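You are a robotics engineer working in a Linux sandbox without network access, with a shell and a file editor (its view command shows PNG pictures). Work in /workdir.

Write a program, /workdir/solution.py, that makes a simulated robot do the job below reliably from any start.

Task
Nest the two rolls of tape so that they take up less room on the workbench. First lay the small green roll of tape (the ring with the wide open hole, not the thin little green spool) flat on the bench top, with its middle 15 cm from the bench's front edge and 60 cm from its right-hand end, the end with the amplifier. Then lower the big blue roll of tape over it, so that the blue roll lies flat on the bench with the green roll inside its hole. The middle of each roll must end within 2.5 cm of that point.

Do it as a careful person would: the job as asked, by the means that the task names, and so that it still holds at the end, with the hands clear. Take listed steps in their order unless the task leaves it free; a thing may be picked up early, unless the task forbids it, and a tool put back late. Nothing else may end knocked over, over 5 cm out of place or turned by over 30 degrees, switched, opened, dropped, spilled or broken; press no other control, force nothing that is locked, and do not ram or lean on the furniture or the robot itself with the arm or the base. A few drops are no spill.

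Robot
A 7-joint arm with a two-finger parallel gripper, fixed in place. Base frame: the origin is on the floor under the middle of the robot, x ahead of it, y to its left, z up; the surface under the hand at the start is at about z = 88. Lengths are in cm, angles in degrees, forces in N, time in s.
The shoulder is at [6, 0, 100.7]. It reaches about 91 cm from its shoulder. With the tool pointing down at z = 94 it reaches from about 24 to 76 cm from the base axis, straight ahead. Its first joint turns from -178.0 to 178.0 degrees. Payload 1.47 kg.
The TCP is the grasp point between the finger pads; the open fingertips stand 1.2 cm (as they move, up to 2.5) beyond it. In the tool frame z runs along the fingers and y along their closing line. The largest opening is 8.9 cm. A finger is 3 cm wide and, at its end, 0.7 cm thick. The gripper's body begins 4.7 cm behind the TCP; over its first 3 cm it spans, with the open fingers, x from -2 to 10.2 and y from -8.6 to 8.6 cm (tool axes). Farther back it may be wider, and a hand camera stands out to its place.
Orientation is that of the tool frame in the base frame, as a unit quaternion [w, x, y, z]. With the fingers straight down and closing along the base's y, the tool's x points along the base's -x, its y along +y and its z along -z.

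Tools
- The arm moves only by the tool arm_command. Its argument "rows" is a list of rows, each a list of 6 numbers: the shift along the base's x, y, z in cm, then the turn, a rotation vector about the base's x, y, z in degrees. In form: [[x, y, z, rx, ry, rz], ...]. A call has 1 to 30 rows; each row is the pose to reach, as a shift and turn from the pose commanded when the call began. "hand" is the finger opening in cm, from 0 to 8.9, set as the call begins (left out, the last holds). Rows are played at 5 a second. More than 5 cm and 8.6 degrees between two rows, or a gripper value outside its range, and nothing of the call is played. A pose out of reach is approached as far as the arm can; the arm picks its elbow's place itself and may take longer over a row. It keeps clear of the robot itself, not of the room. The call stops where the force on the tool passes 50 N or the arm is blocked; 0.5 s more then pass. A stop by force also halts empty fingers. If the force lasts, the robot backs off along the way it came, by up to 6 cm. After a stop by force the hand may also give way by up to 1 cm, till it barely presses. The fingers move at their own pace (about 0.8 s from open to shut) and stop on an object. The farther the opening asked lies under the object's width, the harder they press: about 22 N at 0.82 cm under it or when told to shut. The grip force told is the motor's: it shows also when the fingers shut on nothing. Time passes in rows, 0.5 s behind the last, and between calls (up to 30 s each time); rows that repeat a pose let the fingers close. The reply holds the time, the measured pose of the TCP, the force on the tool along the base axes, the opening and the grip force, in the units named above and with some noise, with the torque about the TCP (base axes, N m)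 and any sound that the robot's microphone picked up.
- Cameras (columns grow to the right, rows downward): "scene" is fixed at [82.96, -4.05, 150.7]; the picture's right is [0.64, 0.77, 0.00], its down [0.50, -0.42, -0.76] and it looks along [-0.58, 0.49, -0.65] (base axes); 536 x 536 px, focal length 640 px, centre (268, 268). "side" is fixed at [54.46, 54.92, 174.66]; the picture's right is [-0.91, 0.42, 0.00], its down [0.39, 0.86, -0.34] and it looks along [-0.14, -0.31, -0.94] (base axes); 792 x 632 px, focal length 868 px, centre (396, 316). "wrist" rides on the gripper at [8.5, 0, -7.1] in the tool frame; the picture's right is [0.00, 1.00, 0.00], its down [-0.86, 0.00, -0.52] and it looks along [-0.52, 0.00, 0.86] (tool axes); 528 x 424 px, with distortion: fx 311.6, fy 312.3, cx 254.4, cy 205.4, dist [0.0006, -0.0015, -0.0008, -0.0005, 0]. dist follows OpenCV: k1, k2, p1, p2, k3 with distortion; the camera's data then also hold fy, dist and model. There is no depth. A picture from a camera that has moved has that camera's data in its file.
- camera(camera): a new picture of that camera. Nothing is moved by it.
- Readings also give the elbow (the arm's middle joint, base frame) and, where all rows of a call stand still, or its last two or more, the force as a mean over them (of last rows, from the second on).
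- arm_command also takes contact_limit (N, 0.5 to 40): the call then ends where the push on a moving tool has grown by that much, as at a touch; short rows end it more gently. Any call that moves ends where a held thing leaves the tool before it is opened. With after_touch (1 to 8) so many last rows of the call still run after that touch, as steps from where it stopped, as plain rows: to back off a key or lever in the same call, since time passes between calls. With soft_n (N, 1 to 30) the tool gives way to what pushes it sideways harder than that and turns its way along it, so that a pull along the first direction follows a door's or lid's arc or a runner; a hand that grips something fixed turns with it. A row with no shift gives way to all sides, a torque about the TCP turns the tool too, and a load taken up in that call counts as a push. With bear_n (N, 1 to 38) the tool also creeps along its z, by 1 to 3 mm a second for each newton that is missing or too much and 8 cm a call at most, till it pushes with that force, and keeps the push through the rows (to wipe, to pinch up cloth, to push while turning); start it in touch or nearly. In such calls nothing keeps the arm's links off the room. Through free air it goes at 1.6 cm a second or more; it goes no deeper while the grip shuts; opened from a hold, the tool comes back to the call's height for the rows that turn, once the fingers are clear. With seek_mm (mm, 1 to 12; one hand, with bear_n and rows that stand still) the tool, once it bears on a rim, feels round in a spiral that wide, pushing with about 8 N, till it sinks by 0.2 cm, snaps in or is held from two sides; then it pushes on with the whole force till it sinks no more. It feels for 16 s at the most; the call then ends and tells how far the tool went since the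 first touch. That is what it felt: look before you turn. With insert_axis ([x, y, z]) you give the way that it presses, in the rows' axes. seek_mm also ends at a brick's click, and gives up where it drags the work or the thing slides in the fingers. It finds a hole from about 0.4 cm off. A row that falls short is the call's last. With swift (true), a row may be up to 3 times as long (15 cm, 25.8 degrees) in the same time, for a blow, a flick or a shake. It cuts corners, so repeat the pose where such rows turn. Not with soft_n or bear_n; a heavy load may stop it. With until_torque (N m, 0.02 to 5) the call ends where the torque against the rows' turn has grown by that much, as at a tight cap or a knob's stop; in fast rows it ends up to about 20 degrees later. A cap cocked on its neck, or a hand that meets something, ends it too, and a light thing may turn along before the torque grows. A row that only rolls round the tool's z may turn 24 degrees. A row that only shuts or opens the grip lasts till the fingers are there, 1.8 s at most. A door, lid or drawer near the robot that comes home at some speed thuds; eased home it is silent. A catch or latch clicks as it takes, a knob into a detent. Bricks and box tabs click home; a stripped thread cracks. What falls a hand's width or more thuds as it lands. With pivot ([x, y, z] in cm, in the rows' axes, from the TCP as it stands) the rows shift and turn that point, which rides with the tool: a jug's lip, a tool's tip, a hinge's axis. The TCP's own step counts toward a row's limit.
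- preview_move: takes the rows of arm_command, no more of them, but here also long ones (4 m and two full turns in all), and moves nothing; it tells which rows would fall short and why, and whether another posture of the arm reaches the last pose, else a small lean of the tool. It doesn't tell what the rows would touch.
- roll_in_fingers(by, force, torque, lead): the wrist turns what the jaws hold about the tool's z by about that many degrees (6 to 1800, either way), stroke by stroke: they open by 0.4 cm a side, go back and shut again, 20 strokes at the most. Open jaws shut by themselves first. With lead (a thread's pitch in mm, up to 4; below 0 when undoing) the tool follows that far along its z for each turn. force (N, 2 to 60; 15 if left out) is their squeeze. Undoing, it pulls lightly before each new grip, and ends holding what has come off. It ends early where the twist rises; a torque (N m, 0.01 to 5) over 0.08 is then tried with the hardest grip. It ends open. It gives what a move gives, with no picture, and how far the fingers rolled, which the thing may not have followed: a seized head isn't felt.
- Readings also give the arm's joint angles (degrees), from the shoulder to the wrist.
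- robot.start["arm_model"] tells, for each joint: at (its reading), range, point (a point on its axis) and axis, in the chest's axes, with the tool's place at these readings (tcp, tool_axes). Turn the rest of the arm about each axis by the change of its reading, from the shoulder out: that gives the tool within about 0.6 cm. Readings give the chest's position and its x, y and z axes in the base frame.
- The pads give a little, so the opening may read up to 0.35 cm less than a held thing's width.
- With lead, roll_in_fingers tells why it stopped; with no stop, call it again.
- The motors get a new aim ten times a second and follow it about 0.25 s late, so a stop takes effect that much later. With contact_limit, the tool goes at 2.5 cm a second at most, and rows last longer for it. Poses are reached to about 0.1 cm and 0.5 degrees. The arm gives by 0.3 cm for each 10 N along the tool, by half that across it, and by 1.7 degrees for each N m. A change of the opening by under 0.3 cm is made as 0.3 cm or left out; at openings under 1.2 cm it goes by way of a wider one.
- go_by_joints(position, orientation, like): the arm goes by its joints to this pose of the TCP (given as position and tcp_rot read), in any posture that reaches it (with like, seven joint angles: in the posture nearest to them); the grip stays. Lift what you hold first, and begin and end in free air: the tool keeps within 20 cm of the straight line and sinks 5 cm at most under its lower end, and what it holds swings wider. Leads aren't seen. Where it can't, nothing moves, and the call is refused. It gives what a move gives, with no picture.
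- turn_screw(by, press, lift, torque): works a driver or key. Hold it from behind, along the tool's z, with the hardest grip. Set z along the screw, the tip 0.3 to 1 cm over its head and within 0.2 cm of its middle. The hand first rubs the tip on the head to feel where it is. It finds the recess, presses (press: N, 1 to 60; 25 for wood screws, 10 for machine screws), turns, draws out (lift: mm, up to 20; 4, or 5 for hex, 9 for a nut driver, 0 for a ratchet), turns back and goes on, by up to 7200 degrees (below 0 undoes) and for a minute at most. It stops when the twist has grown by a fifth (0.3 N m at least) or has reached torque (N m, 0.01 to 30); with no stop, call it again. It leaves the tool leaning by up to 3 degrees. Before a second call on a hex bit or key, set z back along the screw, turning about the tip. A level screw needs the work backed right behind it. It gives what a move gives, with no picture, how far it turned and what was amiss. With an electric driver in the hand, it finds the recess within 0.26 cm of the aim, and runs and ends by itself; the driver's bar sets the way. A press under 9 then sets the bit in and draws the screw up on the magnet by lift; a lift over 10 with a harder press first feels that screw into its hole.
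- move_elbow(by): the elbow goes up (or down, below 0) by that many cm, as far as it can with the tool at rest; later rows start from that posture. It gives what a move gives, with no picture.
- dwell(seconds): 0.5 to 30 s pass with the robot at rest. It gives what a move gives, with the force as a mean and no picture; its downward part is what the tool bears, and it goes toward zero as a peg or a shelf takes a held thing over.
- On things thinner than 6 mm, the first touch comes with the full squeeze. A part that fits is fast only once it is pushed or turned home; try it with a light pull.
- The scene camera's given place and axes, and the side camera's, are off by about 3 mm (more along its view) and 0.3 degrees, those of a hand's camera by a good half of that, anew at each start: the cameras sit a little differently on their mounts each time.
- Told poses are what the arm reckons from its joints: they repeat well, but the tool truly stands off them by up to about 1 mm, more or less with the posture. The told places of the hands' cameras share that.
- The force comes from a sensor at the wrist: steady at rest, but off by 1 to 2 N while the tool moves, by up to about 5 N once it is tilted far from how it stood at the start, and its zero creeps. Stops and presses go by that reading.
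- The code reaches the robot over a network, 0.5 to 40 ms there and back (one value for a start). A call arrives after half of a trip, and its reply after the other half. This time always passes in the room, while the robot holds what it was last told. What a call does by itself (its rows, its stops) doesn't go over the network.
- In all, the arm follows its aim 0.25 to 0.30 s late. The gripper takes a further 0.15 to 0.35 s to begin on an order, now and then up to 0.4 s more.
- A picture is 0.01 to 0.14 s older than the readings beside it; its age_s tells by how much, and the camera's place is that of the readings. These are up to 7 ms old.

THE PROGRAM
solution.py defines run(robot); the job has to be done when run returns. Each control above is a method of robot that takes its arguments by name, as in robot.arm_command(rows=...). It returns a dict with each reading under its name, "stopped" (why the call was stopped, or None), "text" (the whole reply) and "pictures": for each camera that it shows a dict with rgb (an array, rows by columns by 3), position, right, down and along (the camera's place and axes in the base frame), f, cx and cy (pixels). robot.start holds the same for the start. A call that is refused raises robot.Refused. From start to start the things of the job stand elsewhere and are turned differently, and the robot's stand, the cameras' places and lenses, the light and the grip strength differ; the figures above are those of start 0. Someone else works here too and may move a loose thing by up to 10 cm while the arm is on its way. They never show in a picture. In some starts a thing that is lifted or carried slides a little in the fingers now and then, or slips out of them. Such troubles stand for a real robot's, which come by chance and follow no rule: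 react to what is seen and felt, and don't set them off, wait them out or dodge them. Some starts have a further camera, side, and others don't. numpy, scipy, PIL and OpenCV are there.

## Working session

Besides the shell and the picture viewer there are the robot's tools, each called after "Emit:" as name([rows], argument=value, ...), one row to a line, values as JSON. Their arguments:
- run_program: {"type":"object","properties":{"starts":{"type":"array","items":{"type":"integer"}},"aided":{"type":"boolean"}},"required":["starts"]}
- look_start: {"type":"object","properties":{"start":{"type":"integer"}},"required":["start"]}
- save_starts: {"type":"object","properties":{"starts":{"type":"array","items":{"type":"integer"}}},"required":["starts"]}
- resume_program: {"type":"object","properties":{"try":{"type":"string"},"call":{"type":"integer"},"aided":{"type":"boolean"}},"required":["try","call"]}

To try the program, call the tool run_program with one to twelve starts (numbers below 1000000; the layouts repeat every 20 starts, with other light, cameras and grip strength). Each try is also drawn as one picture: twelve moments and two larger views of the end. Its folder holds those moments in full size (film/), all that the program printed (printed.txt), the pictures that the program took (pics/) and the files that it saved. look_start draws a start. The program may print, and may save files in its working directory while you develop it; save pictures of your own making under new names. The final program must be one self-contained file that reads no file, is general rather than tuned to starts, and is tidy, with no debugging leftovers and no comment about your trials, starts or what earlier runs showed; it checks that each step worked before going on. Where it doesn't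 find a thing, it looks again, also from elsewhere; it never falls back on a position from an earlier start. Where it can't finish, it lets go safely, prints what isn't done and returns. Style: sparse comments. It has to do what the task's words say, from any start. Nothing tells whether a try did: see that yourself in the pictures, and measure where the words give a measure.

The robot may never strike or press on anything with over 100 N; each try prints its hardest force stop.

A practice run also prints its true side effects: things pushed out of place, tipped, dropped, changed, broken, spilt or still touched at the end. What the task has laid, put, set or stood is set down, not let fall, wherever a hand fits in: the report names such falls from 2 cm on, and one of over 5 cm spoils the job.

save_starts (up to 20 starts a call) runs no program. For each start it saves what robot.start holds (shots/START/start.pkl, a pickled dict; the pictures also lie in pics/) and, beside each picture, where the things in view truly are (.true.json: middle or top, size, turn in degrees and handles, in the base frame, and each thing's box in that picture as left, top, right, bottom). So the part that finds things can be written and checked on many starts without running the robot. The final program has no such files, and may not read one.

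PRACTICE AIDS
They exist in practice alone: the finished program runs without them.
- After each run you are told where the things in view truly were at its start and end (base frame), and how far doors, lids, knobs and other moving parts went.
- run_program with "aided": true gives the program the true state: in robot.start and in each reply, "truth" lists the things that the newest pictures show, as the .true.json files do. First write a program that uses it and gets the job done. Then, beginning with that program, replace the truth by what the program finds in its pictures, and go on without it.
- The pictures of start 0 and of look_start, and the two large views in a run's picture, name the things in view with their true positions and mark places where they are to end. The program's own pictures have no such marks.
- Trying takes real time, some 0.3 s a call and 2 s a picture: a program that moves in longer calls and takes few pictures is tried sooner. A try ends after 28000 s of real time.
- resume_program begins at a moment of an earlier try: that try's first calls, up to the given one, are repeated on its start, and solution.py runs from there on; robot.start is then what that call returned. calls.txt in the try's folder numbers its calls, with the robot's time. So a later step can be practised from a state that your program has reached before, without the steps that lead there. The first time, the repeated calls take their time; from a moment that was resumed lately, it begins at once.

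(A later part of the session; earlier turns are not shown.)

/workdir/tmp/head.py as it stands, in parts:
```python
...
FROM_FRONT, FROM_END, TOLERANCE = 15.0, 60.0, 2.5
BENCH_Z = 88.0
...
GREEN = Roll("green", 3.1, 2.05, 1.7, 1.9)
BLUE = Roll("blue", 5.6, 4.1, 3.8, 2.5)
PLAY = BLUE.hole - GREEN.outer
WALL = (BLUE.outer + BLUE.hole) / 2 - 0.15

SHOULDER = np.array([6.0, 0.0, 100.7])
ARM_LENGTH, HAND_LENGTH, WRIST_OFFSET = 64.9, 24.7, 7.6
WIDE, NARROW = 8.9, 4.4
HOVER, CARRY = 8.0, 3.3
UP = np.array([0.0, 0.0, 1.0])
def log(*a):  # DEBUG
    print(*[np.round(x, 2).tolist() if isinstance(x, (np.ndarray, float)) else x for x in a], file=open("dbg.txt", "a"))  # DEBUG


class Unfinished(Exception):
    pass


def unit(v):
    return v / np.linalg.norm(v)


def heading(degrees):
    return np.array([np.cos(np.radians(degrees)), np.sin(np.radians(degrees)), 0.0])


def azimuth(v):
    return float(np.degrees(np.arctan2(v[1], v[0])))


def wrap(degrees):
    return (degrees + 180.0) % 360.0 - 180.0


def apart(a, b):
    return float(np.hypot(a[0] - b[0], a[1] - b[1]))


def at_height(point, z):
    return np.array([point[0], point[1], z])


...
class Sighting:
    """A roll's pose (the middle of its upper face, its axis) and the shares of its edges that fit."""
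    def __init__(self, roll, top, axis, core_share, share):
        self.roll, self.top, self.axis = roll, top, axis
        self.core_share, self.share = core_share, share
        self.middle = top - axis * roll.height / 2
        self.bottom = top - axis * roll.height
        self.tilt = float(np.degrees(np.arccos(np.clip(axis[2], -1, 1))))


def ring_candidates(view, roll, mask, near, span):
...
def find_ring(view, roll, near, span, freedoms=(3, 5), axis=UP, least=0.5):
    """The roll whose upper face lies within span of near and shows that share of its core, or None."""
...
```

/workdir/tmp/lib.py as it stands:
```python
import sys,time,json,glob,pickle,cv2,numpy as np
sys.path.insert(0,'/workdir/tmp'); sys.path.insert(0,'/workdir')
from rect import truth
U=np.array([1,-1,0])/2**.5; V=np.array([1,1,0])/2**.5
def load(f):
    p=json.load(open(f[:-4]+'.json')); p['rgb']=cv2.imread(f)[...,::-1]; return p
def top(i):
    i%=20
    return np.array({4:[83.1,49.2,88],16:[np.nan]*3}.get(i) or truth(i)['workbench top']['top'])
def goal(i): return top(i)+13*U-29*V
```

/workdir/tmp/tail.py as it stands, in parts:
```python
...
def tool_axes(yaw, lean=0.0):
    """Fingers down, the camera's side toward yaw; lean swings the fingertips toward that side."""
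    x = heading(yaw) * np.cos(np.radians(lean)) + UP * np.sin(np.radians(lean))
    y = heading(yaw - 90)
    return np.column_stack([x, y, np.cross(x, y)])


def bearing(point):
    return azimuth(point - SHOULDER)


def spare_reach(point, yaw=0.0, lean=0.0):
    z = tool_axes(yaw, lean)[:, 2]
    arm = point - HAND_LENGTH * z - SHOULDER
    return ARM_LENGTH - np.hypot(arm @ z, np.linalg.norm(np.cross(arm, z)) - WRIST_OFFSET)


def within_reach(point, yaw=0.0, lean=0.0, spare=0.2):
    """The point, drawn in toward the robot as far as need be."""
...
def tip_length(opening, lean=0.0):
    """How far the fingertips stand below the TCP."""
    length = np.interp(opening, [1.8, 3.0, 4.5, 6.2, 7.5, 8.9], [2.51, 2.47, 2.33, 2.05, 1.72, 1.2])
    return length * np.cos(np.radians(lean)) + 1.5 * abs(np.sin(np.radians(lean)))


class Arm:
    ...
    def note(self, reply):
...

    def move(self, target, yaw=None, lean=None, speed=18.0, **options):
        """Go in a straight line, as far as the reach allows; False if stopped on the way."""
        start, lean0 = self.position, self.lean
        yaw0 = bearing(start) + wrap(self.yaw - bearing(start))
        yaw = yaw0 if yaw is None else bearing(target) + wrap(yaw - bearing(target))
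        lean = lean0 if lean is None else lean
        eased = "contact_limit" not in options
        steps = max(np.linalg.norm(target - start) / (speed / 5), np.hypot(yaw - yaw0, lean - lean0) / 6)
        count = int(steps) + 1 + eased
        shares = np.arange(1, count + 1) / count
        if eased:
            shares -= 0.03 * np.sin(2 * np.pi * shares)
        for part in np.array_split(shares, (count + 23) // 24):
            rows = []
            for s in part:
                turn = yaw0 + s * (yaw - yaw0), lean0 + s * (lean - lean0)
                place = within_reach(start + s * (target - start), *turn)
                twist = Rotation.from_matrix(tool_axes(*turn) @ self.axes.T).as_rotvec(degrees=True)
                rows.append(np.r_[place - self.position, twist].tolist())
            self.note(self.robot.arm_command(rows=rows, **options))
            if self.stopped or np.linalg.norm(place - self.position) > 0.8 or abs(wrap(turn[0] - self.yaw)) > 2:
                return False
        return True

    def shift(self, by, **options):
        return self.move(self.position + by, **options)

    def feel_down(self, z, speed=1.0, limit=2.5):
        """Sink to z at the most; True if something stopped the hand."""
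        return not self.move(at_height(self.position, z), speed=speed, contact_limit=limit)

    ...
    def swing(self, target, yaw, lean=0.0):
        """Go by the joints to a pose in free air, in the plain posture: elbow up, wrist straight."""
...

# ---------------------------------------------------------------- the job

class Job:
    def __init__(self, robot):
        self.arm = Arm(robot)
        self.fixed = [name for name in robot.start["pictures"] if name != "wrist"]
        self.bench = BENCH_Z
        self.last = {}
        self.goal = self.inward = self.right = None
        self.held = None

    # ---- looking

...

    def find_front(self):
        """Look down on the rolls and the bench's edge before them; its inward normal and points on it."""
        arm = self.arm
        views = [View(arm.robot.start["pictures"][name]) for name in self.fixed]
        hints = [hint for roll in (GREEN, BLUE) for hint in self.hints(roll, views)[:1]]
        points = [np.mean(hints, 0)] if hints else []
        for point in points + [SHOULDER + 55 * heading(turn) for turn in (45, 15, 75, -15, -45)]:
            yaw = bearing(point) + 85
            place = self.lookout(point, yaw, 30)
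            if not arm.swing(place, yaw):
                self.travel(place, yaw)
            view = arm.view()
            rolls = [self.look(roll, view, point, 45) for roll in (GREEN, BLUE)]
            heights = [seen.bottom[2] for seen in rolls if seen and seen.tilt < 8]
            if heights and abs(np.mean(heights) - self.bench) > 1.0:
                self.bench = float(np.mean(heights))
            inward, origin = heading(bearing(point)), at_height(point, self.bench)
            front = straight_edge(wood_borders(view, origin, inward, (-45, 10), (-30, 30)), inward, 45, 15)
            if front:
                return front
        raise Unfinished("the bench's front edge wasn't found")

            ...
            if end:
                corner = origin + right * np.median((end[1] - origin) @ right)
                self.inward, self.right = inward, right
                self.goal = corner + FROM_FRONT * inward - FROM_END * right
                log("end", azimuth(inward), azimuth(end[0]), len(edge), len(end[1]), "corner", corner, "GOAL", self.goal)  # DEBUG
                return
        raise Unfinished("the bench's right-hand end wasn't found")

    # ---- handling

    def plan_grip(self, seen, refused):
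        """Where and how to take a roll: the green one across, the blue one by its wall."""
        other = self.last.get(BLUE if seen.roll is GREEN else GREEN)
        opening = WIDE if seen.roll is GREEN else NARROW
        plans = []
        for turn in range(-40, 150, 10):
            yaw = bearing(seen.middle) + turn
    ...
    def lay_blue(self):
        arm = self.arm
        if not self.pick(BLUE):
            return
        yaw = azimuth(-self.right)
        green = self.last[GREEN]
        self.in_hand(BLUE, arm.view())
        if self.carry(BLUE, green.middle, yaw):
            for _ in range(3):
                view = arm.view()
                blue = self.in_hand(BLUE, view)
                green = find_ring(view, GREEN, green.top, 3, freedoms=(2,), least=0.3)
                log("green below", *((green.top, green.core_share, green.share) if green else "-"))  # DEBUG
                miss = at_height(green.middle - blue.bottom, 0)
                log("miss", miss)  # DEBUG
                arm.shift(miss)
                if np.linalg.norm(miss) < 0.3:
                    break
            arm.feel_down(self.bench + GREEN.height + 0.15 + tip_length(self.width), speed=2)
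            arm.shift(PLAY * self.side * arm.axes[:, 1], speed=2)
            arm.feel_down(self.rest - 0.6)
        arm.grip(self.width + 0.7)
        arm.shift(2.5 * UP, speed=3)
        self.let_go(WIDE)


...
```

View /workdir/runs/007_start0/film.png

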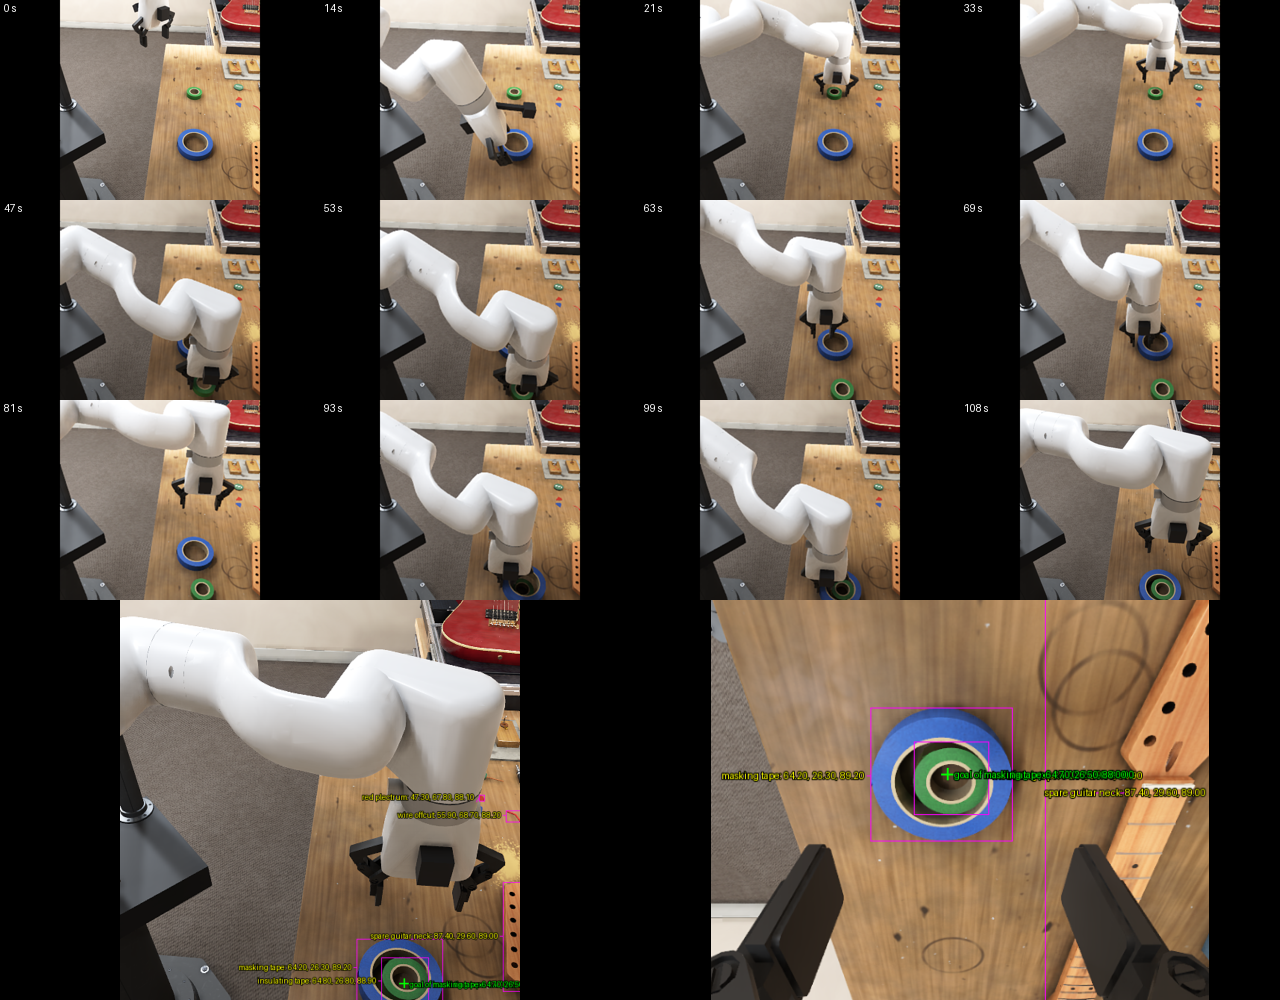

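```bash
cd /workdir; python3 - <<'E'
t=open('tmp/tail.py').read()
arm=t[:t.index('# ---------------------------------------------------------------- the job')]
a=arm.index('    def move('); b=arm.index('    def shift(')
arm=arm[:a]+'''    def move(self, target, yaw=None, lean=None, speed=18.0, offset=np.zeros(3), **options):
        """Take the tool's point at offset straight to target, within the reach; False if stopped."""
        start, lean0 = self.position + self.axes @ offset, self.lean
        yaw0 = bearing(start) + wrap(self.yaw - bearing(start))
        yaw = yaw0 if yaw is None else bearing(target) + wrap(yaw - bearing(target))
        lean = lean0 if lean is None else lean
        eased = "contact_limit" not in options
        steps = max(np.linalg.norm(target - start) / (speed / 5), np.hypot(yaw - yaw0, lean - lean0) / 6)
        count = int(steps) + 1 + eased
        shares = np.arange(1, count + 1) / count
        if eased:
            shares -= 0.03 * np.sin(2 * np.pi * shares)
        for part in np.array_split(shares, (count + 23) // 24):
            rows = []
            for s in part:
                turn = yaw0 + s * (yaw - yaw0), lean0 + s * (lean - lean0)
                axes = tool_axes(*turn)
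                place = within_reach(start + s * (target - start) - axes @ offset, *turn)
                twist = Rotation.from_matrix(axes @ self.axes.T).as_rotvec(degrees=True)
                rows.append(np.r_[place - self.position, twist].tolist())
            self.note(self.robot.arm_command(rows=rows, **options))
            if self.stopped or np.linalg.norm(place - self.position) > 0.8 or abs(wrap(turn[0] - self.yaw)) > 2:
                return False
        return True

'''+arm[b:]
open('tmp/arm.py','w').write(arm)
h=open('tmp/head.py').read()
h=h.replace('''class Unfinished(Exception):
    pass
''','''class Unfinished(Exception):
    """The job can't be taken further."""


class Slipped(Exception):
    """The roll has left the fingers."""
''')
h=h.replace('''        self.tilt = float(np.degrees(np.arccos(np.clip(axis[2], -1, 1))))
''','''        self.tilt = float(np.degrees(np.arccos(np.clip(axis[2], -1, 1))))
        self.lowest = self.bottom[2] - roll.outer * np.hypot(*axis[:2])
''')
h=h.replace('''PLAY = BLUE.hole - GREEN.outer
''','''OTHER = {GREEN: BLUE, BLUE: GREEN}
PLAY = BLUE.hole - GREEN.outer
TOUCHING = BLUE.outer + GREEN.outer
''')
open('tmp/head.py','w').write(h)
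j=t[t.index('# ---------------------------------------------------------------- the job'):]
survey=j[j.index('    def find_front'):j.index('    # ---- handling')]
open('tmp/survey.py','w').write(survey)
E
cat > tmp/job1.py <<'E'
# ---------------------------------------------------------------- the job

Grip = namedtuple("Grip", "yaw lean side opening room")


class Job:
    def __init__(self, robot):
        self.arm = Arm(robot)
        self.fixed = [name for name in robot.start["pictures"] if name != "wrist"]
        self.bench = BENCH_Z        # the top's height, as felt
        self.level = BENCH_Z        # the same, as the wrist camera sees it from close by
        self.goal = self.inward = self.right = None
        self.last = {}              # the newest sighting of each roll
        self.held = None
        self.regrips = 0

    @property
    def seat(self):
        """The green roll's place: the blue one ends nearer the front, to leave room for a finger."""
        return self.goal + PLAY * self.inward

    # ---- looking

    def travel(self, target, yaw, lean=0.0, **options):
        """Move the empty hand, clear of what lies on the bench."""
        arm = self.arm
        target = within_reach(target, yaw, lean, 0.5)
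        if arm.position[2] < self.bench + HOVER - 1:
            arm.move(at_height(arm.position, self.bench + HOVER), speed=8)
        if arm.move(target, yaw, lean, **options):
            return
        arm.shift(8 * UP)
        high = within_reach(at_height(target, max(target[2], self.bench + 20)), yaw, lean, 3.0)
        if not (arm.swing(high, yaw, lean) and arm.move(target, yaw, lean, **options)):
            raise Unfinished("the arm can't get to where it is needed")

    def lookout(self, point, yaw, height):
        """A place for the TCP from which the wrist camera sees the point."""
        place = at_height(point, self.bench + height) + heading(yaw) * 0.3 * (height - HOVER)
        return within_reach(place, spare=1.5)

    def look(self, roll, view, near, span):
        seen = find_ring(view, roll, at_height(near, self.bench + roll.height), span)
        log("look", roll.name, *((seen.top, seen.tilt, seen.core_share, seen.share) if seen else "-"))  # DEBUG
        if seen:
            self.last[roll] = seen
        return seen

    def hints(self, roll, views=None):
        """Rough places of a roll from the fixed cameras, the surest first."""
        near = at_height(SHOULDER, self.bench + roll.height)
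        found = [find_ring(view, roll, near, 95, freedoms=(2,), least=0.4)
                 for view in views or map(self.arm.view, self.fixed)]
        return [seen.top for seen in sorted(filter(None, found), key=lambda seen: -seen.share)]

    def locate(self, roll):
        """Find a roll with the wrist camera: where it was, where the other cameras see it, or anywhere."""
        yaw = azimuth(-self.right)

        def places():
            if roll in self.last:
                yield self.last[roll].top, yaw, 15
            for hint in self.hints(roll):
                yield hint, yaw, 15
            for turn in (0, -90):
                for along in (0, -20, -40, -60, 20):
                    yield self.goal + along * self.right, yaw + turn, 28

        for point, facing, height in places():
            self.travel(self.lookout(point, facing, height), facing, hand=WIDE)
            self.view = self.arm.view()
            seen = self.look(roll, self.view, point, 12 + height)
            if seen:
                return seen
        raise Unfinished("the %s roll is nowhere to be seen" % roll.name)

    def observe(self, first):
        """Fresh sightings of the green and the blue roll."""
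        seen, other = self.locate(first), OTHER[first]
        if not self.look(other, self.view, seen.top, 25):
            covered = (first is BLUE and other in self.last and not self.flat(seen)
                       and apart(seen.middle, self.last[other].middle) < TOUCHING + 1)
            if not covered:
                self.locate(other)
        return self.last[GREEN], self.last[BLUE]

    def flat(self, seen):
        return seen.tilt < 5 and abs(seen.bottom[2] - self.level) < 0.9

E
cat > tmp/job2.py <<'E'
    # ---- taking a roll

    def plan_grip(self, seen, refused):
        """How to take a roll: the green one across, the blue one by its wall."""
        green, other = seen.roll is GREEN, self.last.get(OTHER[seen.roll])
        if green:
            ways = [(lean, 0, WIDE) for lean in (0, 12, 24, 36)]
        else:
            ways = [(0, side, opening) for side in (-1, 1) for opening in (NARROW, NARROWEST)]
        plans = []
        for turn in range(-50, 150, 10):
            yaw = bearing(seen.middle) + turn
            across, line = heading(yaw), heading(yaw - 90)
            for lean, side, opening in ways:
                point = seen.middle + side * WALL * line
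                corners = [point + s * (opening / 2 + t) * line + w * across
                           for s in (-1, 1) for t in (0, 0.8) for w in (-1.5, 0, 1.5)]
                room = min(apart(c, other.middle) for c in corners) - other.roll.outer if other else 9.0
                cost = abs(wrap(yaw - azimuth(-self.right))) / 90 + (side > 0) + lean / 10 + (opening == NARROWEST)
                cost += 3 * max(0, 0.7 - spare_reach(at_height(point, self.bench + HOVER), yaw, lean))
                cost += 1.5 * max(0, 2.0 - room) + 6 * max(0, 0.4 - room)
                cost += sum(4 * max(0, 1 - abs(wrap(yaw - bad)) / 50) for bad in refused)
                if green and seen.tilt > 8:
                    cost += 8 * abs(line @ unit(at_height(seen.axis, 0)))
                plans.append((cost, Grip(yaw, lean, side, opening, room)))
        return min(plans)[1]

    def grip_point(self, seen, grip):
        return seen.middle + grip.side * WALL * heading(grip.yaw - 90)

    def reach_round(self, roll):
        """Bring the open fingers down on both sides of a roll until they touch; its sighting and the grip."""
        arm, refused, seen = self.arm, [], self.last[roll]
        for _ in range(8):
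            grip = self.plan_grip(seen, refused)
            log("plan", *grip)  # DEBUG
            hover = at_height(self.grip_point(seen, grip), max(self.bench + HOVER, seen.top[2] + 5.5))
            self.travel(hover, grip.yaw, grip.lean, hand=grip.opening)
            before, seen = seen, self.look(roll, arm.view(), seen.top, 14)
            if seen is None:
                seen = self.locate(roll)
                continue
            if apart(seen.middle, before.middle) > 1.2:
                continue
            tips = tip_length(grip.opening, grip.lean)
            highest = seen.top[2] + roll.outer * np.hypot(*seen.axis[:2])
            arm.move(at_height(self.grip_point(seen, grip), max(highest, self.bench + BLUE.height) + tips + 1.0),
                     grip.yaw, grip.lean)
            touched = arm.feel_down(self.bench + tips + 0.6, speed=2.5) or arm.feel_down(self.bench + tips - 1.2)
            floor = arm.position[2] - tips
            if touched and floor < self.bench + 0.7:
                if self.flat(seen) and floor < self.bench + 0.05 + 0.65 * (not self.felt):
                    self.bench, self.level, self.felt = floor, seen.bottom[2], True
                return seen, grip, floor
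            if touched and grip.room < 0.4 and seen.top[2] - self.level + self.bench > floor + 0.35:
                return seen, grip, floor
            refused.append(grip.yaw)
        raise Unfinished("the fingers can't get round the %s roll" % roll.name)

    def pick(self, roll):
        """Take a roll and lift it just clear of the things on the bench."""
        arm = self.arm
        seen, self.grip, floor = self.reach_round(roll)
        width = 2 * roll.outer if roll is GREEN else roll.outer - roll.hole + 0.2
        tips = max(self.bench + (0.2 if roll is GREEN else 0.6), floor + 0.1)
        point = self.grip_point(seen, self.grip)
        arm.move(at_height(point, tips + tip_length(width, self.grip.lean)), self.grip.yaw, self.grip.lean)
        arm.grip(0)
        log("gripped", arm.opening)  # DEBUG
        if abs(arm.opening - width) > 0.8:
            arm.grip(self.grip.opening)
            raise Slipped
        self.held, self.width, self.origin = roll, arm.opening, seen.middle
        self.offset = arm.axes.T @ (seen.top - arm.position)
        self.taken = self.offset
        arm.shift(max(CARRY - max(0.0, seen.lowest - self.level), 1.0) * UP, speed=6)
        self.height = arm.position[2]
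        return self.in_hand(arm.view())

    # ---- with a roll in the hand

    def check_hold(self):
        arm = self.arm
        if abs(arm.opening - self.width) > 0.3 or "left the tool" in (arm.stopped or ""):
            arm.grip(0)
        if arm.opening < 1.0:
            self.part_with()
            raise Slipped
        self.width = arm.opening

    def part_with(self):
        """Note that the held roll now lies under where it hung."""
        roll, self.held = self.held, None
        top = at_height(self.arm.position + self.arm.axes @ self.offset, self.level + roll.height)
        self.last[roll] = Sighting(roll, top, UP, 0, 0)

    def in_hand(self, view):
        """The held roll's pose as the picture shows it, or else as it was last seen in the fingers."""
        arm = self.arm
        self.check_hold()
        top = arm.position + arm.axes @ self.offset
        seen = find_ring(view, self.held, top, 3.5, freedoms=(5,), least=0.35)
        if seen:
            self.offset = arm.axes.T @ (seen.top - arm.position)
        log("in hand", self.held.name, *((self.offset, arm.axes.T @ seen.axis, seen.tilt, seen.core_share, seen.share) if seen else "-"))  # DEBUG
        return seen or Sighting(self.held, top, UP, 0, 0)

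    def wants_regrip(self, seen):
        """Whether the roll has slid so far that it had better be put down and taken anew."""
        slid = seen.tilt > 5 or np.linalg.norm((self.offset - self.taken)[2]) > 0.5 or not seen.share
        self.regrips += slid
        return slid and self.regrips <= 4

    def detour(self, start, end):
        """Waypoints that lead round the other roll, on the bench and within reach."""
        other = self.last[OTHER[self.held]].middle
        length = apart(start, end)
        if length < 1 or min(apart(start, other), apart(end, other)) < TOUCHING:
            return []
        ahead = at_height(end - start, 0) / length
        aside = np.cross(UP, ahead)
        if not 0 < (other - start) @ ahead < length or abs((other - start) @ aside) > TOUCHING:
            return []
        routes = []
        for side in (-1, 1):
            route = []
            for along in (-3.5, 3.5):
                point = at_height(other + side * (TOUCHING + 0.5) * aside + along * ahead, self.height)
                point += self.inward * max(0.0, (self.goal - point) @ self.inward - FROM_FRONT + self.held.outer + 4.5)
                route.append(within_reach(point, spare=0.8))
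            way = apart(start, route[0]) + apart(route[1], end)
            routes.append((way - 10 * min(apart(point, other) for point in route), route))
        return min(routes, key=lambda route: route[0])[1]

    def carry(self, target):
        """Carry the held roll level to above target, gripped from the bench's front if by its wall."""
        arm = self.arm
        if self.grip.side:
            yaw = azimuth(self.grip.side * self.right)
        else:
            yaw = bearing(target) + np.clip(wrap(arm.yaw - bearing(target)), -130, 130)
        if arm.position[2] < self.height - 0.3:
            arm.move(at_height(arm.position, self.height), speed=6)
            self.check_hold()
        for point in self.detour(arm.position + arm.axes @ self.offset, target) + [target]:
            z = self.height + (arm.axes @ self.offset)[2]
            arrived = arm.move(at_height(point, z), yaw if point is target or self.grip.side else None,
                               self.grip.lean, speed=10, offset=self.offset)
            self.check_hold()
            if not arrived:
                return False
        return True

    def sink(self, seen):
        """Lower the held roll until it touches; True if that is on the bench."""
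        arm = self.arm
        rest = self.seen_from - (seen.lowest - self.level)
        if not arm.feel_down(min(rest + 0.6, arm.position[2] - 0.1), speed=2.5):
            arm.feel_down(self.bench + tip_length(self.width, self.grip.lean) - 0.4)
        self.check_hold()
        return arm.position[2] < rest + 0.9

    def let_go(self, by):
        arm = self.arm
        self.part_with()
        arm.grip(self.width + by)
        arm.shift(2.5 * UP, speed=4)

    def set_down(self, target):
        """Set the held roll on the bench at target; False, and still held, if something is in the way."""
        arm = self.arm
        if not self.carry(target):
            return False
        seen = self.in_hand(arm.view())
        self.seen_from = arm.position[2]
        if apart(seen.middle, target) > 0.25:
            arm.shift(at_height(target - seen.middle, 0), speed=6)
        if not self.sink(seen):
            return False
        self.let_go(1.3)
        return True

    def put_aside(self):
        """Set the held roll down on the nearest free spot that leaves the goal clear."""
        other = OTHER[self.held]
        here = self.arm.position + self.arm.axes @ self.offset
        taken = [self.seat, self.last[other].middle] + self.hints(other)
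        spots = [self.goal + along * self.right for along in range(-50, 21, 5)]
        spots = [s for s in spots if spare_reach(at_height(s, self.bench + HOVER)) > 0.5] + [self.origin]
        for _ in range(4):
            spot = min(spots, key=lambda s: apart(s, here) + 20 * sum(max(0, ROOM - apart(s, t)) for t in taken))
            log("aside", spot)  # DEBUG
            if self.set_down(spot):
                return
            taken.append(spot)
        raise Unfinished("there is no free spot for the %s roll" % self.held.name)

    def centre_over_green(self):
        """Centre the blue roll's hole over the green roll, seen through it; the blue's pose, or None."""
        arm = self.arm
        for _ in range(4):
            view = arm.view()
            blue = self.in_hand(view)
            self.seen_from = arm.position[2]
            near = at_height(self.last[GREEN].middle, self.level + GREEN.height)
            green = find_ring(view, GREEN, near, 2.5, freedoms=(2,), least=0.25)
            log("green below", *((green.top, green.core_share, green.share) if green else "-"))  # DEBUG
            if not green or not blue.share or blue.tilt > 10 or apart(green.middle, self.seat) > NEAR + 0.2:
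                return None
            miss = at_height(green.middle - blue.bottom, 0)
            log("miss", miss)  # DEBUG
            if np.linalg.norm(miss) > 0.12:
                arm.shift(miss, speed=6)
                self.check_hold()
            if np.linalg.norm(miss) < 0.35:
                return blue
        return None

    def lower_over_green(self):
        """Lower the blue roll round the green one and let go; False, and still held, if it won't go."""
        arm = self.arm
        for _ in range(2):
            blue = self.carry(self.last[GREEN].middle) and self.centre_over_green()
            if not blue:
                return False
            # Centred until the fingertips near the green roll's top; then aside, so the inner finger fits.
            met = arm.feel_down(self.bench + GREEN.height + 0.15 + tip_length(self.width), speed=2.5)
            self.check_hold()
            if met:
                continue
            for step in (PLAY, 0.3):
                arm.shift(step * self.grip.side * arm.axes[:, 1] + (0.3 if met else 0) * UP, speed=3)
                self.check_hold()
                met = not self.sink(blue)
                if not met:
                    self.let_go(0.7)
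                    return True
        return False

    # ---- the steps

    def lay_green(self):
        if self.wants_regrip(self.pick(GREEN)) or not self.set_down(self.seat):
            self.put_aside()

    def lay_blue(self):
        if self.wants_regrip(self.pick(BLUE)) or not self.lower_over_green():
            self.put_aside()

    def clear_blue(self):
        self.pick(BLUE)
        self.put_aside()

    def work(self):
        self.survey()
        newest = GREEN
        for _ in range(MOST_STEPS):
            green, blue = self.observe(newest)
            gap = apart(green.middle, blue.middle)
            nested = gap < PLAY + 0.5 and self.flat(green) and self.flat(blue)
            log("STATE", gap, apart(green.middle, self.goal), apart(blue.middle, self.goal), self.flat(green), self.flat(blue))  # DEBUG
            if nested and max(apart(seen.middle, self.goal) for seen in (green, blue)) < TOLERANCE - 0.7:
                return
            green_on_top = gap < TOUCHING and self.flat(blue) and not self.flat(green)
            if nested or (gap < TOUCHING and not self.flat(blue)):
                step, newest = self.clear_blue, BLUE
            elif self.flat(green) and apart(green.middle, self.seat) < NEAR:
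                step, newest = self.lay_blue, BLUE
            elif apart(blue.middle, self.seat) < ROOM - 1 and not green_on_top:
                step, newest = self.clear_blue, BLUE
            else:
                step, newest = self.lay_green, GREEN
            log("STEP", step.__name__)  # DEBUG
            try:
                step()
            except Slipped:
                log("SLIPPED")  # DEBUG
                print("The %s roll got out of the fingers; looking for it again." % newest.name)
        raise Unfinished("the tries are used up")

    def give_up(self):
        """Put down what is held and take the hand clear."""
        arm = self.arm
        if self.held:
            arm.feel_down(self.bench + tip_length(arm.opening, arm.lean) - 0.4, speed=2.0)
            arm.grip(arm.opening + 0.8)
        if arm.position[2] < self.bench + 14:
            arm.move(at_height(arm.position, self.bench + 14), speed=6)


def run(robot):
    job = Job(robot)
    try:
        job.work()
        print("The green roll lies inside the blue one at the goal.")
    except (Unfinished, robot.Refused) as why:
        print("Not done: the rolls aren't nested at the goal (%s)." % why)
        job.give_up()
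E
python3 - <<'E'
h=open('/workdir/tmp/head.py').read()
h=h.replace('WIDE, NARROW = 8.9, 4.4\n','WIDE, NARROW, NARROWEST = 8.9, 4.4, 3.2\nNEAR, ROOM = 0.9, 12.5\nMOST_STEPS = 16\n')
open('/workdir/tmp/head.py','w').write(h)
j=open('/workdir/tmp/job1.py').read().replace("        self.held = None\n","        self.held = None\n        self.felt = False\n")
open('/workdir/tmp/job1.py','w').write(j)
s=open('/workdir/tmp/survey.py').read().replace("self.bench = float(np.mean(heights))","self.bench = self.level = float(np.mean(heights))")
open('/workdir/tmp/survey.py','w').write(s)
E
cat tmp/head.py tmp/arm.py tmp/job1.py tmp/survey.py tmp/job2.py > dev.py; cp dev.py solution.py; python3 -c "import solution"
cat > tmp/sum.py <<'E'
from lib import *
import re
for d in sorted(glob.glob(f'/workdir/runs/{sys.argv[1]}_*'),key=lambda d:int(d.split('start')[1])):
    i=int(d.split('start')[1]); L=open(d+'/dbg.txt').read().split('\n')
    g=[json.loads(l[l.index('GOAL')+5:]) for l in L if 'GOAL' in l]
    e=(np.array(g[0])-goal(i)) if g else np.zeros(3)
    ev=[]
    for l in L:
        if l.startswith('STEP'): ev.append(l.split()[1])
        elif l.startswith(('SLIPPED','REFUSED','aside')): ev.append(l.split()[0])
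        elif l.startswith('in hand') and (l.endswith('-') or float(l.split()[-3])>2): ev.append('tilt'+l.split()[-3])
        elif l.startswith('miss') and np.linalg.norm(json.loads(l[5:]))>0.35: ev.append(l)
        elif l.startswith(('look','green below')) and l.endswith('-') and not l.startswith('look'): ev.append('nogreen')
    st=[l for l in L if l.startswith('STATE')]
    t=[l.split()[1] for l in L if l.startswith('  arm')][-1]
    print(i,'u%.2f v%.2f'%(e@U,e@V),t+'s',' '.join(ev),'|',st[-1][6:] if st else '', '|',open(d+'/printed.txt').read().strip().split('\n')[-1][:40])
E
```

```text
(no output)
```

Emit:
run_program(starts=[0,1,2,3,5,6])

```text
start 0: the program ran to its end; ended at 106 s after 87 calls; force stops 0; side effects: none; picture: runs/008_start0/film.png
truly, at the start (base frame, cm): insulating tape middle [33.9, 55.9, 88.9], turned -90.0 degrees; workbench top top [76.0, 56.2, 88.0], turned -45.0 degrees; masking tape middle [52.5, 36.8, 89.2], turned -41.0 degrees; blue plectrum middle [49.5, 65.0, 88.1], turned 55.0 degrees; red plectrum middle [47.3, 67.8, 88.1], turned -15.0 degrees; desoldering wick middle [44.4, 74.6, 88.4], turned 25.0 degrees
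truly, at the end (base frame, cm): insulating tape middle [64.8, 26.8, 88.9], turned -93.0 degrees; masking tape middle [64.3, 26.2, 89.2], turned -43.0 degrees; spare guitar neck middle [87.4, 29.6, 89.0], turned -45.0 degrees; blue plectrum middle [49.5, 65.0, 88.1], turned 55.0 degrees; wire offcut middle [55.9, 68.7, 88.2], turned -5.0 degrees
The green roll got out of the fingers; looking for it again.
The green roll got out of the fingers; looking for it again.
The green roll lies inside the blue one at the goal.

start 1: the program ran to its end; ended at 74 s after 50 calls; force stops 0; side effects: none; picture: runs/008_start1/film.png
truly, at the start (base frame, cm): insulating tape middle [26.9, 51.7, 88.9], turned -173.0 degrees; workbench top top [72.5, 45.6, 88.0], turned -45.0 degrees; masking tape middle [39.7, 37.2, 89.2], turned 137.0 degrees
truly, at the end (base frame, cm): insulating tape middle [61.3, 16.2, 88.9], turned -173.0 degrees; workbench top top [72.5, 45.6, 88.0], turned -45.0 degrees; masking tape middle [60.7, 15.6, 89.2], turned 134.0 degrees; spare guitar neck middle [83.9, 19.0, 89.0], turned -45.0 degrees; green nine-volt battery middle [68.0, 43.8, 88.8], turned -30.0 degrees; white scratchplate middle [86.4, 41.2, 88.1], turned -45.0 degrees; battery test key middle [68.4, 55.0, 90.9], slid to -0.0 (shut 0.0, open 0.2); blue plectrum middle [46.0, 54.4, 88.1], turned 55.0 degrees; wire offcut middle [52.4, 58.1, 88.2], turned -5.0 degrees; battery tester middle [67.2, 58.7, 89.3], turned -45.0 degrees
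truly, parts that move: tuner switch turns from -14 (shut) to 14 (open) degrees: -14 at the start, -14 to -14 on the way, -14 at the end; battery test key slides from 0 (shut) to 2 (open) mm: -0 at the start, -0 to -0 on the way, -0 at the end; tuner input jack turns from 0 (shut) to 8 (open) degrees: 0 at the start, 0 to 0 on the way, 0 at the end
The green roll lies inside the blue one at the goal.

start 2: the program ran to its end; ended at 72 s after 52 calls; force stops 0; side effects: none; picture: runs/008_start2/film.png
truly, at the start (base frame, cm): insulating tape middle [32.4, 53.0, 88.9], turned -17.0 degrees; workbench top top [76.0, 49.2, 88.0], turned -45.0 degrees; masking tape middle [52.5, 34.1, 89.2], turned -156.0 degrees
truly, at the end (base frame, cm): insulating tape middle [64.7, 19.7, 88.9], turned -17.0 degrees; workbench top top [76.0, 49.2, 88.0], turned -45.0 degrees; masking tape middle [64.3, 19.2, 89.2], turned -159.0 degrees; spare guitar neck middle [87.4, 22.6, 89.0], turned -45.0 degrees; green nine-volt battery middle [71.5, 47.3, 88.8], turned -30.0 degrees; white scratchplate middle [89.9, 44.7, 88.1], turned -45.0 degrees; battery test key middle [71.9, 58.5, 90.9], slid to -0.0 (shut 0.0, open 0.2); blue plectrum middle [49.5, 57.9, 88.1], turned 55.0 degrees; wire offcut middle [55.9, 61.7, 88.2], turned -5.0 degrees; battery tester middle [70.7, 62.3, 89.3], turned -45.0 degrees; white lithium cell middle [81.3, 60.1, 91.7], turned -45.0 degrees
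truly, parts that move: battery test key slides from 0 (shut) to 2 (open) mm: -0 at the start, -0 to -0 on the way, -0 at the end; tuner switch turns from -14 (shut) to 14 (open) degrees: -14 at the start, -14 to -14 on the way, -14 at the end; second bench drawer slides from 0 (shut) to 360 (open) mm: 0 at the start, 0 to 0 on the way, 0 at the end
The green roll lies inside the blue one at the goal.

start 3: the program ran to its end; ended at 83 s after 57 calls; force stops 0; side effects: none; picture: runs/008_start3/film.png
truly, at the start (base frame, cm): insulating tape middle [39.0, 46.3, 88.9], turned 75.0 degrees; workbench top top [76.0, 42.1, 88.0], turned -45.0 degrees; masking tape middle [48.9, 32.3, 89.2], turned -66.0 degrees; blue plectrum middle [49.5, 50.8, 88.1], turned 55.0 degrees; red plectrum middle [47.3, 53.7, 88.1], turned -15.0 degrees; desoldering wick middle [44.3, 60.5, 88.4], turned 25.0 degrees; red hookup wire middle [34.4, 68.1, 90.8], turned -45.0 degrees; wire offcut middle [55.9, 54.6, 88.2], turned -5.0 degrees; pot holding block middle [33.2, 69.3, 89.5], turned -45.0 degrees; volume pot middle [32.1, 70.4, 90.3], turned -45.0 degrees
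truly, at the end (base frame, cm): insulating tape middle [64.9, 12.7, 88.9], turned 72.0 degrees; workbench top top [76.0, 42.1, 88.0], turned -45.0 degrees; masking tape middle [64.5, 12.1, 89.2], turned -70.0 degrees; spare guitar neck middle [87.4, 15.5, 89.0], turned -45.0 degrees; green nine-volt battery middle [71.5, 40.3, 88.8], turned -30.0 degrees; white scratchplate middle [89.9, 37.7, 88.1], turned -45.0 degrees; battery test key middle [71.9, 51.4, 90.9], slid to -0.0 (shut 0.0, open 0.2); blue plectrum middle [49.5, 50.8, 88.1], turned 55.0 degrees; wire offcut middle [55.9, 54.6, 88.2], turned -5.0 degrees; battery tester middle [70.7, 55.2, 89.3], turned -45.0 degrees; white lithium cell middle [81.3, 53.1, 91.7], turned -45.0 degrees
truly, parts that move: battery test key slides from 0 (shut) to 2 (open) mm: -0 at the start, -0 to -0 on the way, -0 at the end; tuner switch turns from -14 (shut) to 14 (open) degrees: -14 at the start, -14 to -14 on the way, -14 at the end
The green roll lies inside the blue one at the goal.

start 5: the program ran to its end; ended at 71 s after 50 calls; force stops 0; side effects: none; picture: runs/008_start5/film.png
truly, at the start (base frame, cm): insulating tape middle [36.0, 53.8, 88.9], turned 74.0 degrees; workbench top top [79.5, 45.6, 88.0], turned -45.0 degrees; masking tape middle [54.3, 36.8, 89.2], turned -125.0 degrees; red plectrum middle [50.8, 57.2, 88.1], turned -15.0 degrees; blue plectrum middle [53.0, 54.4, 88.1], turned 55.0 degrees; desoldering wick middle [47.9, 64.0, 88.4], turned 25.0 degrees; red hookup wire middle [37.9, 71.6, 90.8], turned -45.0 degrees; pot holding block middle [36.7, 72.8, 89.5], turned -45.0 degrees; volume pot middle [35.7, 73.9, 90.3], turned -45.0 degrees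; wire offcut middle [59.5, 58.1, 88.2], turned -5.0 degrees; guitar lead plug middle [53.6, 68.7, 88.7], turned 46.0 degrees; scorched soldering board middle [38.9, 76.4, 88.3], turned -45.0 degrees
truly, at the end (base frame, cm): insulating tape middle [68.7, 15.9, 88.9], turned 74.0 degrees; workbench top top [79.5, 45.6, 88.0], turned -45.0 degrees; masking tape middle [68.2, 15.4, 89.2], turned -127.0 degrees; spare guitar neck middle [91.0, 19.0, 89.0], turned -45.0 degrees; green nine-volt battery middle [75.1, 43.8, 88.8], turned -30.0 degrees; white scratchplate middle [93.5, 41.2, 88.1], turned -45.0 degrees; battery test key middle [75.4, 55.0, 90.9], slid to -0.0 (shut 0.0, open 0.2); blue plectrum middle [53.0, 54.4, 88.1], turned 55.0 degrees; wire offcut middle [59.5, 58.1, 88.2], turned -5.0 degrees; battery tester middle [74.2, 58.7, 89.3], turned -45.0 degrees
truly, parts that move: battery test key slides from 0 (shut) to 2 (open) mm: -0 at the start, -0 to -0 on the way, -0 at the end; tuner switch turns from -14 (shut) to 14 (open) degrees: -14 at the start, -14 to -14 on the way, -14 at the end; tuner input jack turns from 0 (shut) to 8 (open) degrees: 0 at the start, 0 to 0 on the way, 0 at the end
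The green roll lies inside the blue one at the goal.

start 6: the program ran to its end; ended at 74 s after 51 calls; force stops 0; side effects: none; picture: runs/008_start6/film.png
truly, at the start (base frame, cm): insulating tape middle [31.7, 46.2, 88.9], turned -31.0 degrees; workbench top top [72.5, 45.6, 88.0], turned -45.0 degrees; masking tape middle [44.3, 38.0, 89.2], turned 166.0 degrees; blue plectrum middle [46.0, 54.4, 88.1], turned 55.0 degrees; red plectrum middle [43.7, 57.2, 88.1], turned -15.0 degrees; wire offcut middle [52.4, 58.1, 88.2], turned -5.0 degrees; desoldering wick middle [40.8, 64.0, 88.4], turned 25.0 degrees; green nine-volt battery middle [68.0, 43.8, 88.8], turned -30.0 degrees; guitar lead plug middle [46.6, 68.7, 88.7], turned 46.0 degrees; red hookup wire middle [30.9, 71.6, 90.8], turned -45.0 degrees; battery test key middle [68.4, 55.0, 90.9], slid to -0.0 (shut 0.0, open 0.2)
truly, at the end (base frame, cm): insulating tape middle [61.5, 16.0, 88.9], turned -31.0 degrees; workbench top top [72.5, 45.6, 88.0], turned -45.0 degrees; masking tape middle [61.0, 15.5, 89.2], turned 166.0 degrees; spare guitar neck middle [83.9, 19.0, 89.0], turned -45.0 degrees; green nine-volt battery middle [68.0, 43.8, 88.8], turned -30.0 degrees; white scratchplate middle [86.4, 41.2, 88.1], turned -45.0 degrees; battery test key middle [68.4, 55.0, 90.9], slid to -0.0 (shut 0.0, open 0.2); blue plectrum middle [46.0, 54.4, 88.1], turned 55.0 degrees; wire offcut middle [52.4, 58.1, 88.2], turned -5.0 degrees; battery tester middle [67.2, 58.7, 89.3], turned -45.0 degrees; white lithium cell middle [77.8, 56.6, 91.7], turned -45.0 degrees
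truly, parts that move: battery test key slides from 0 (shut) to 2 (open) mm: -0 at the start, -0 to -0 on the way, -0 at the end
The green roll lies inside the blue one at the goal.
```

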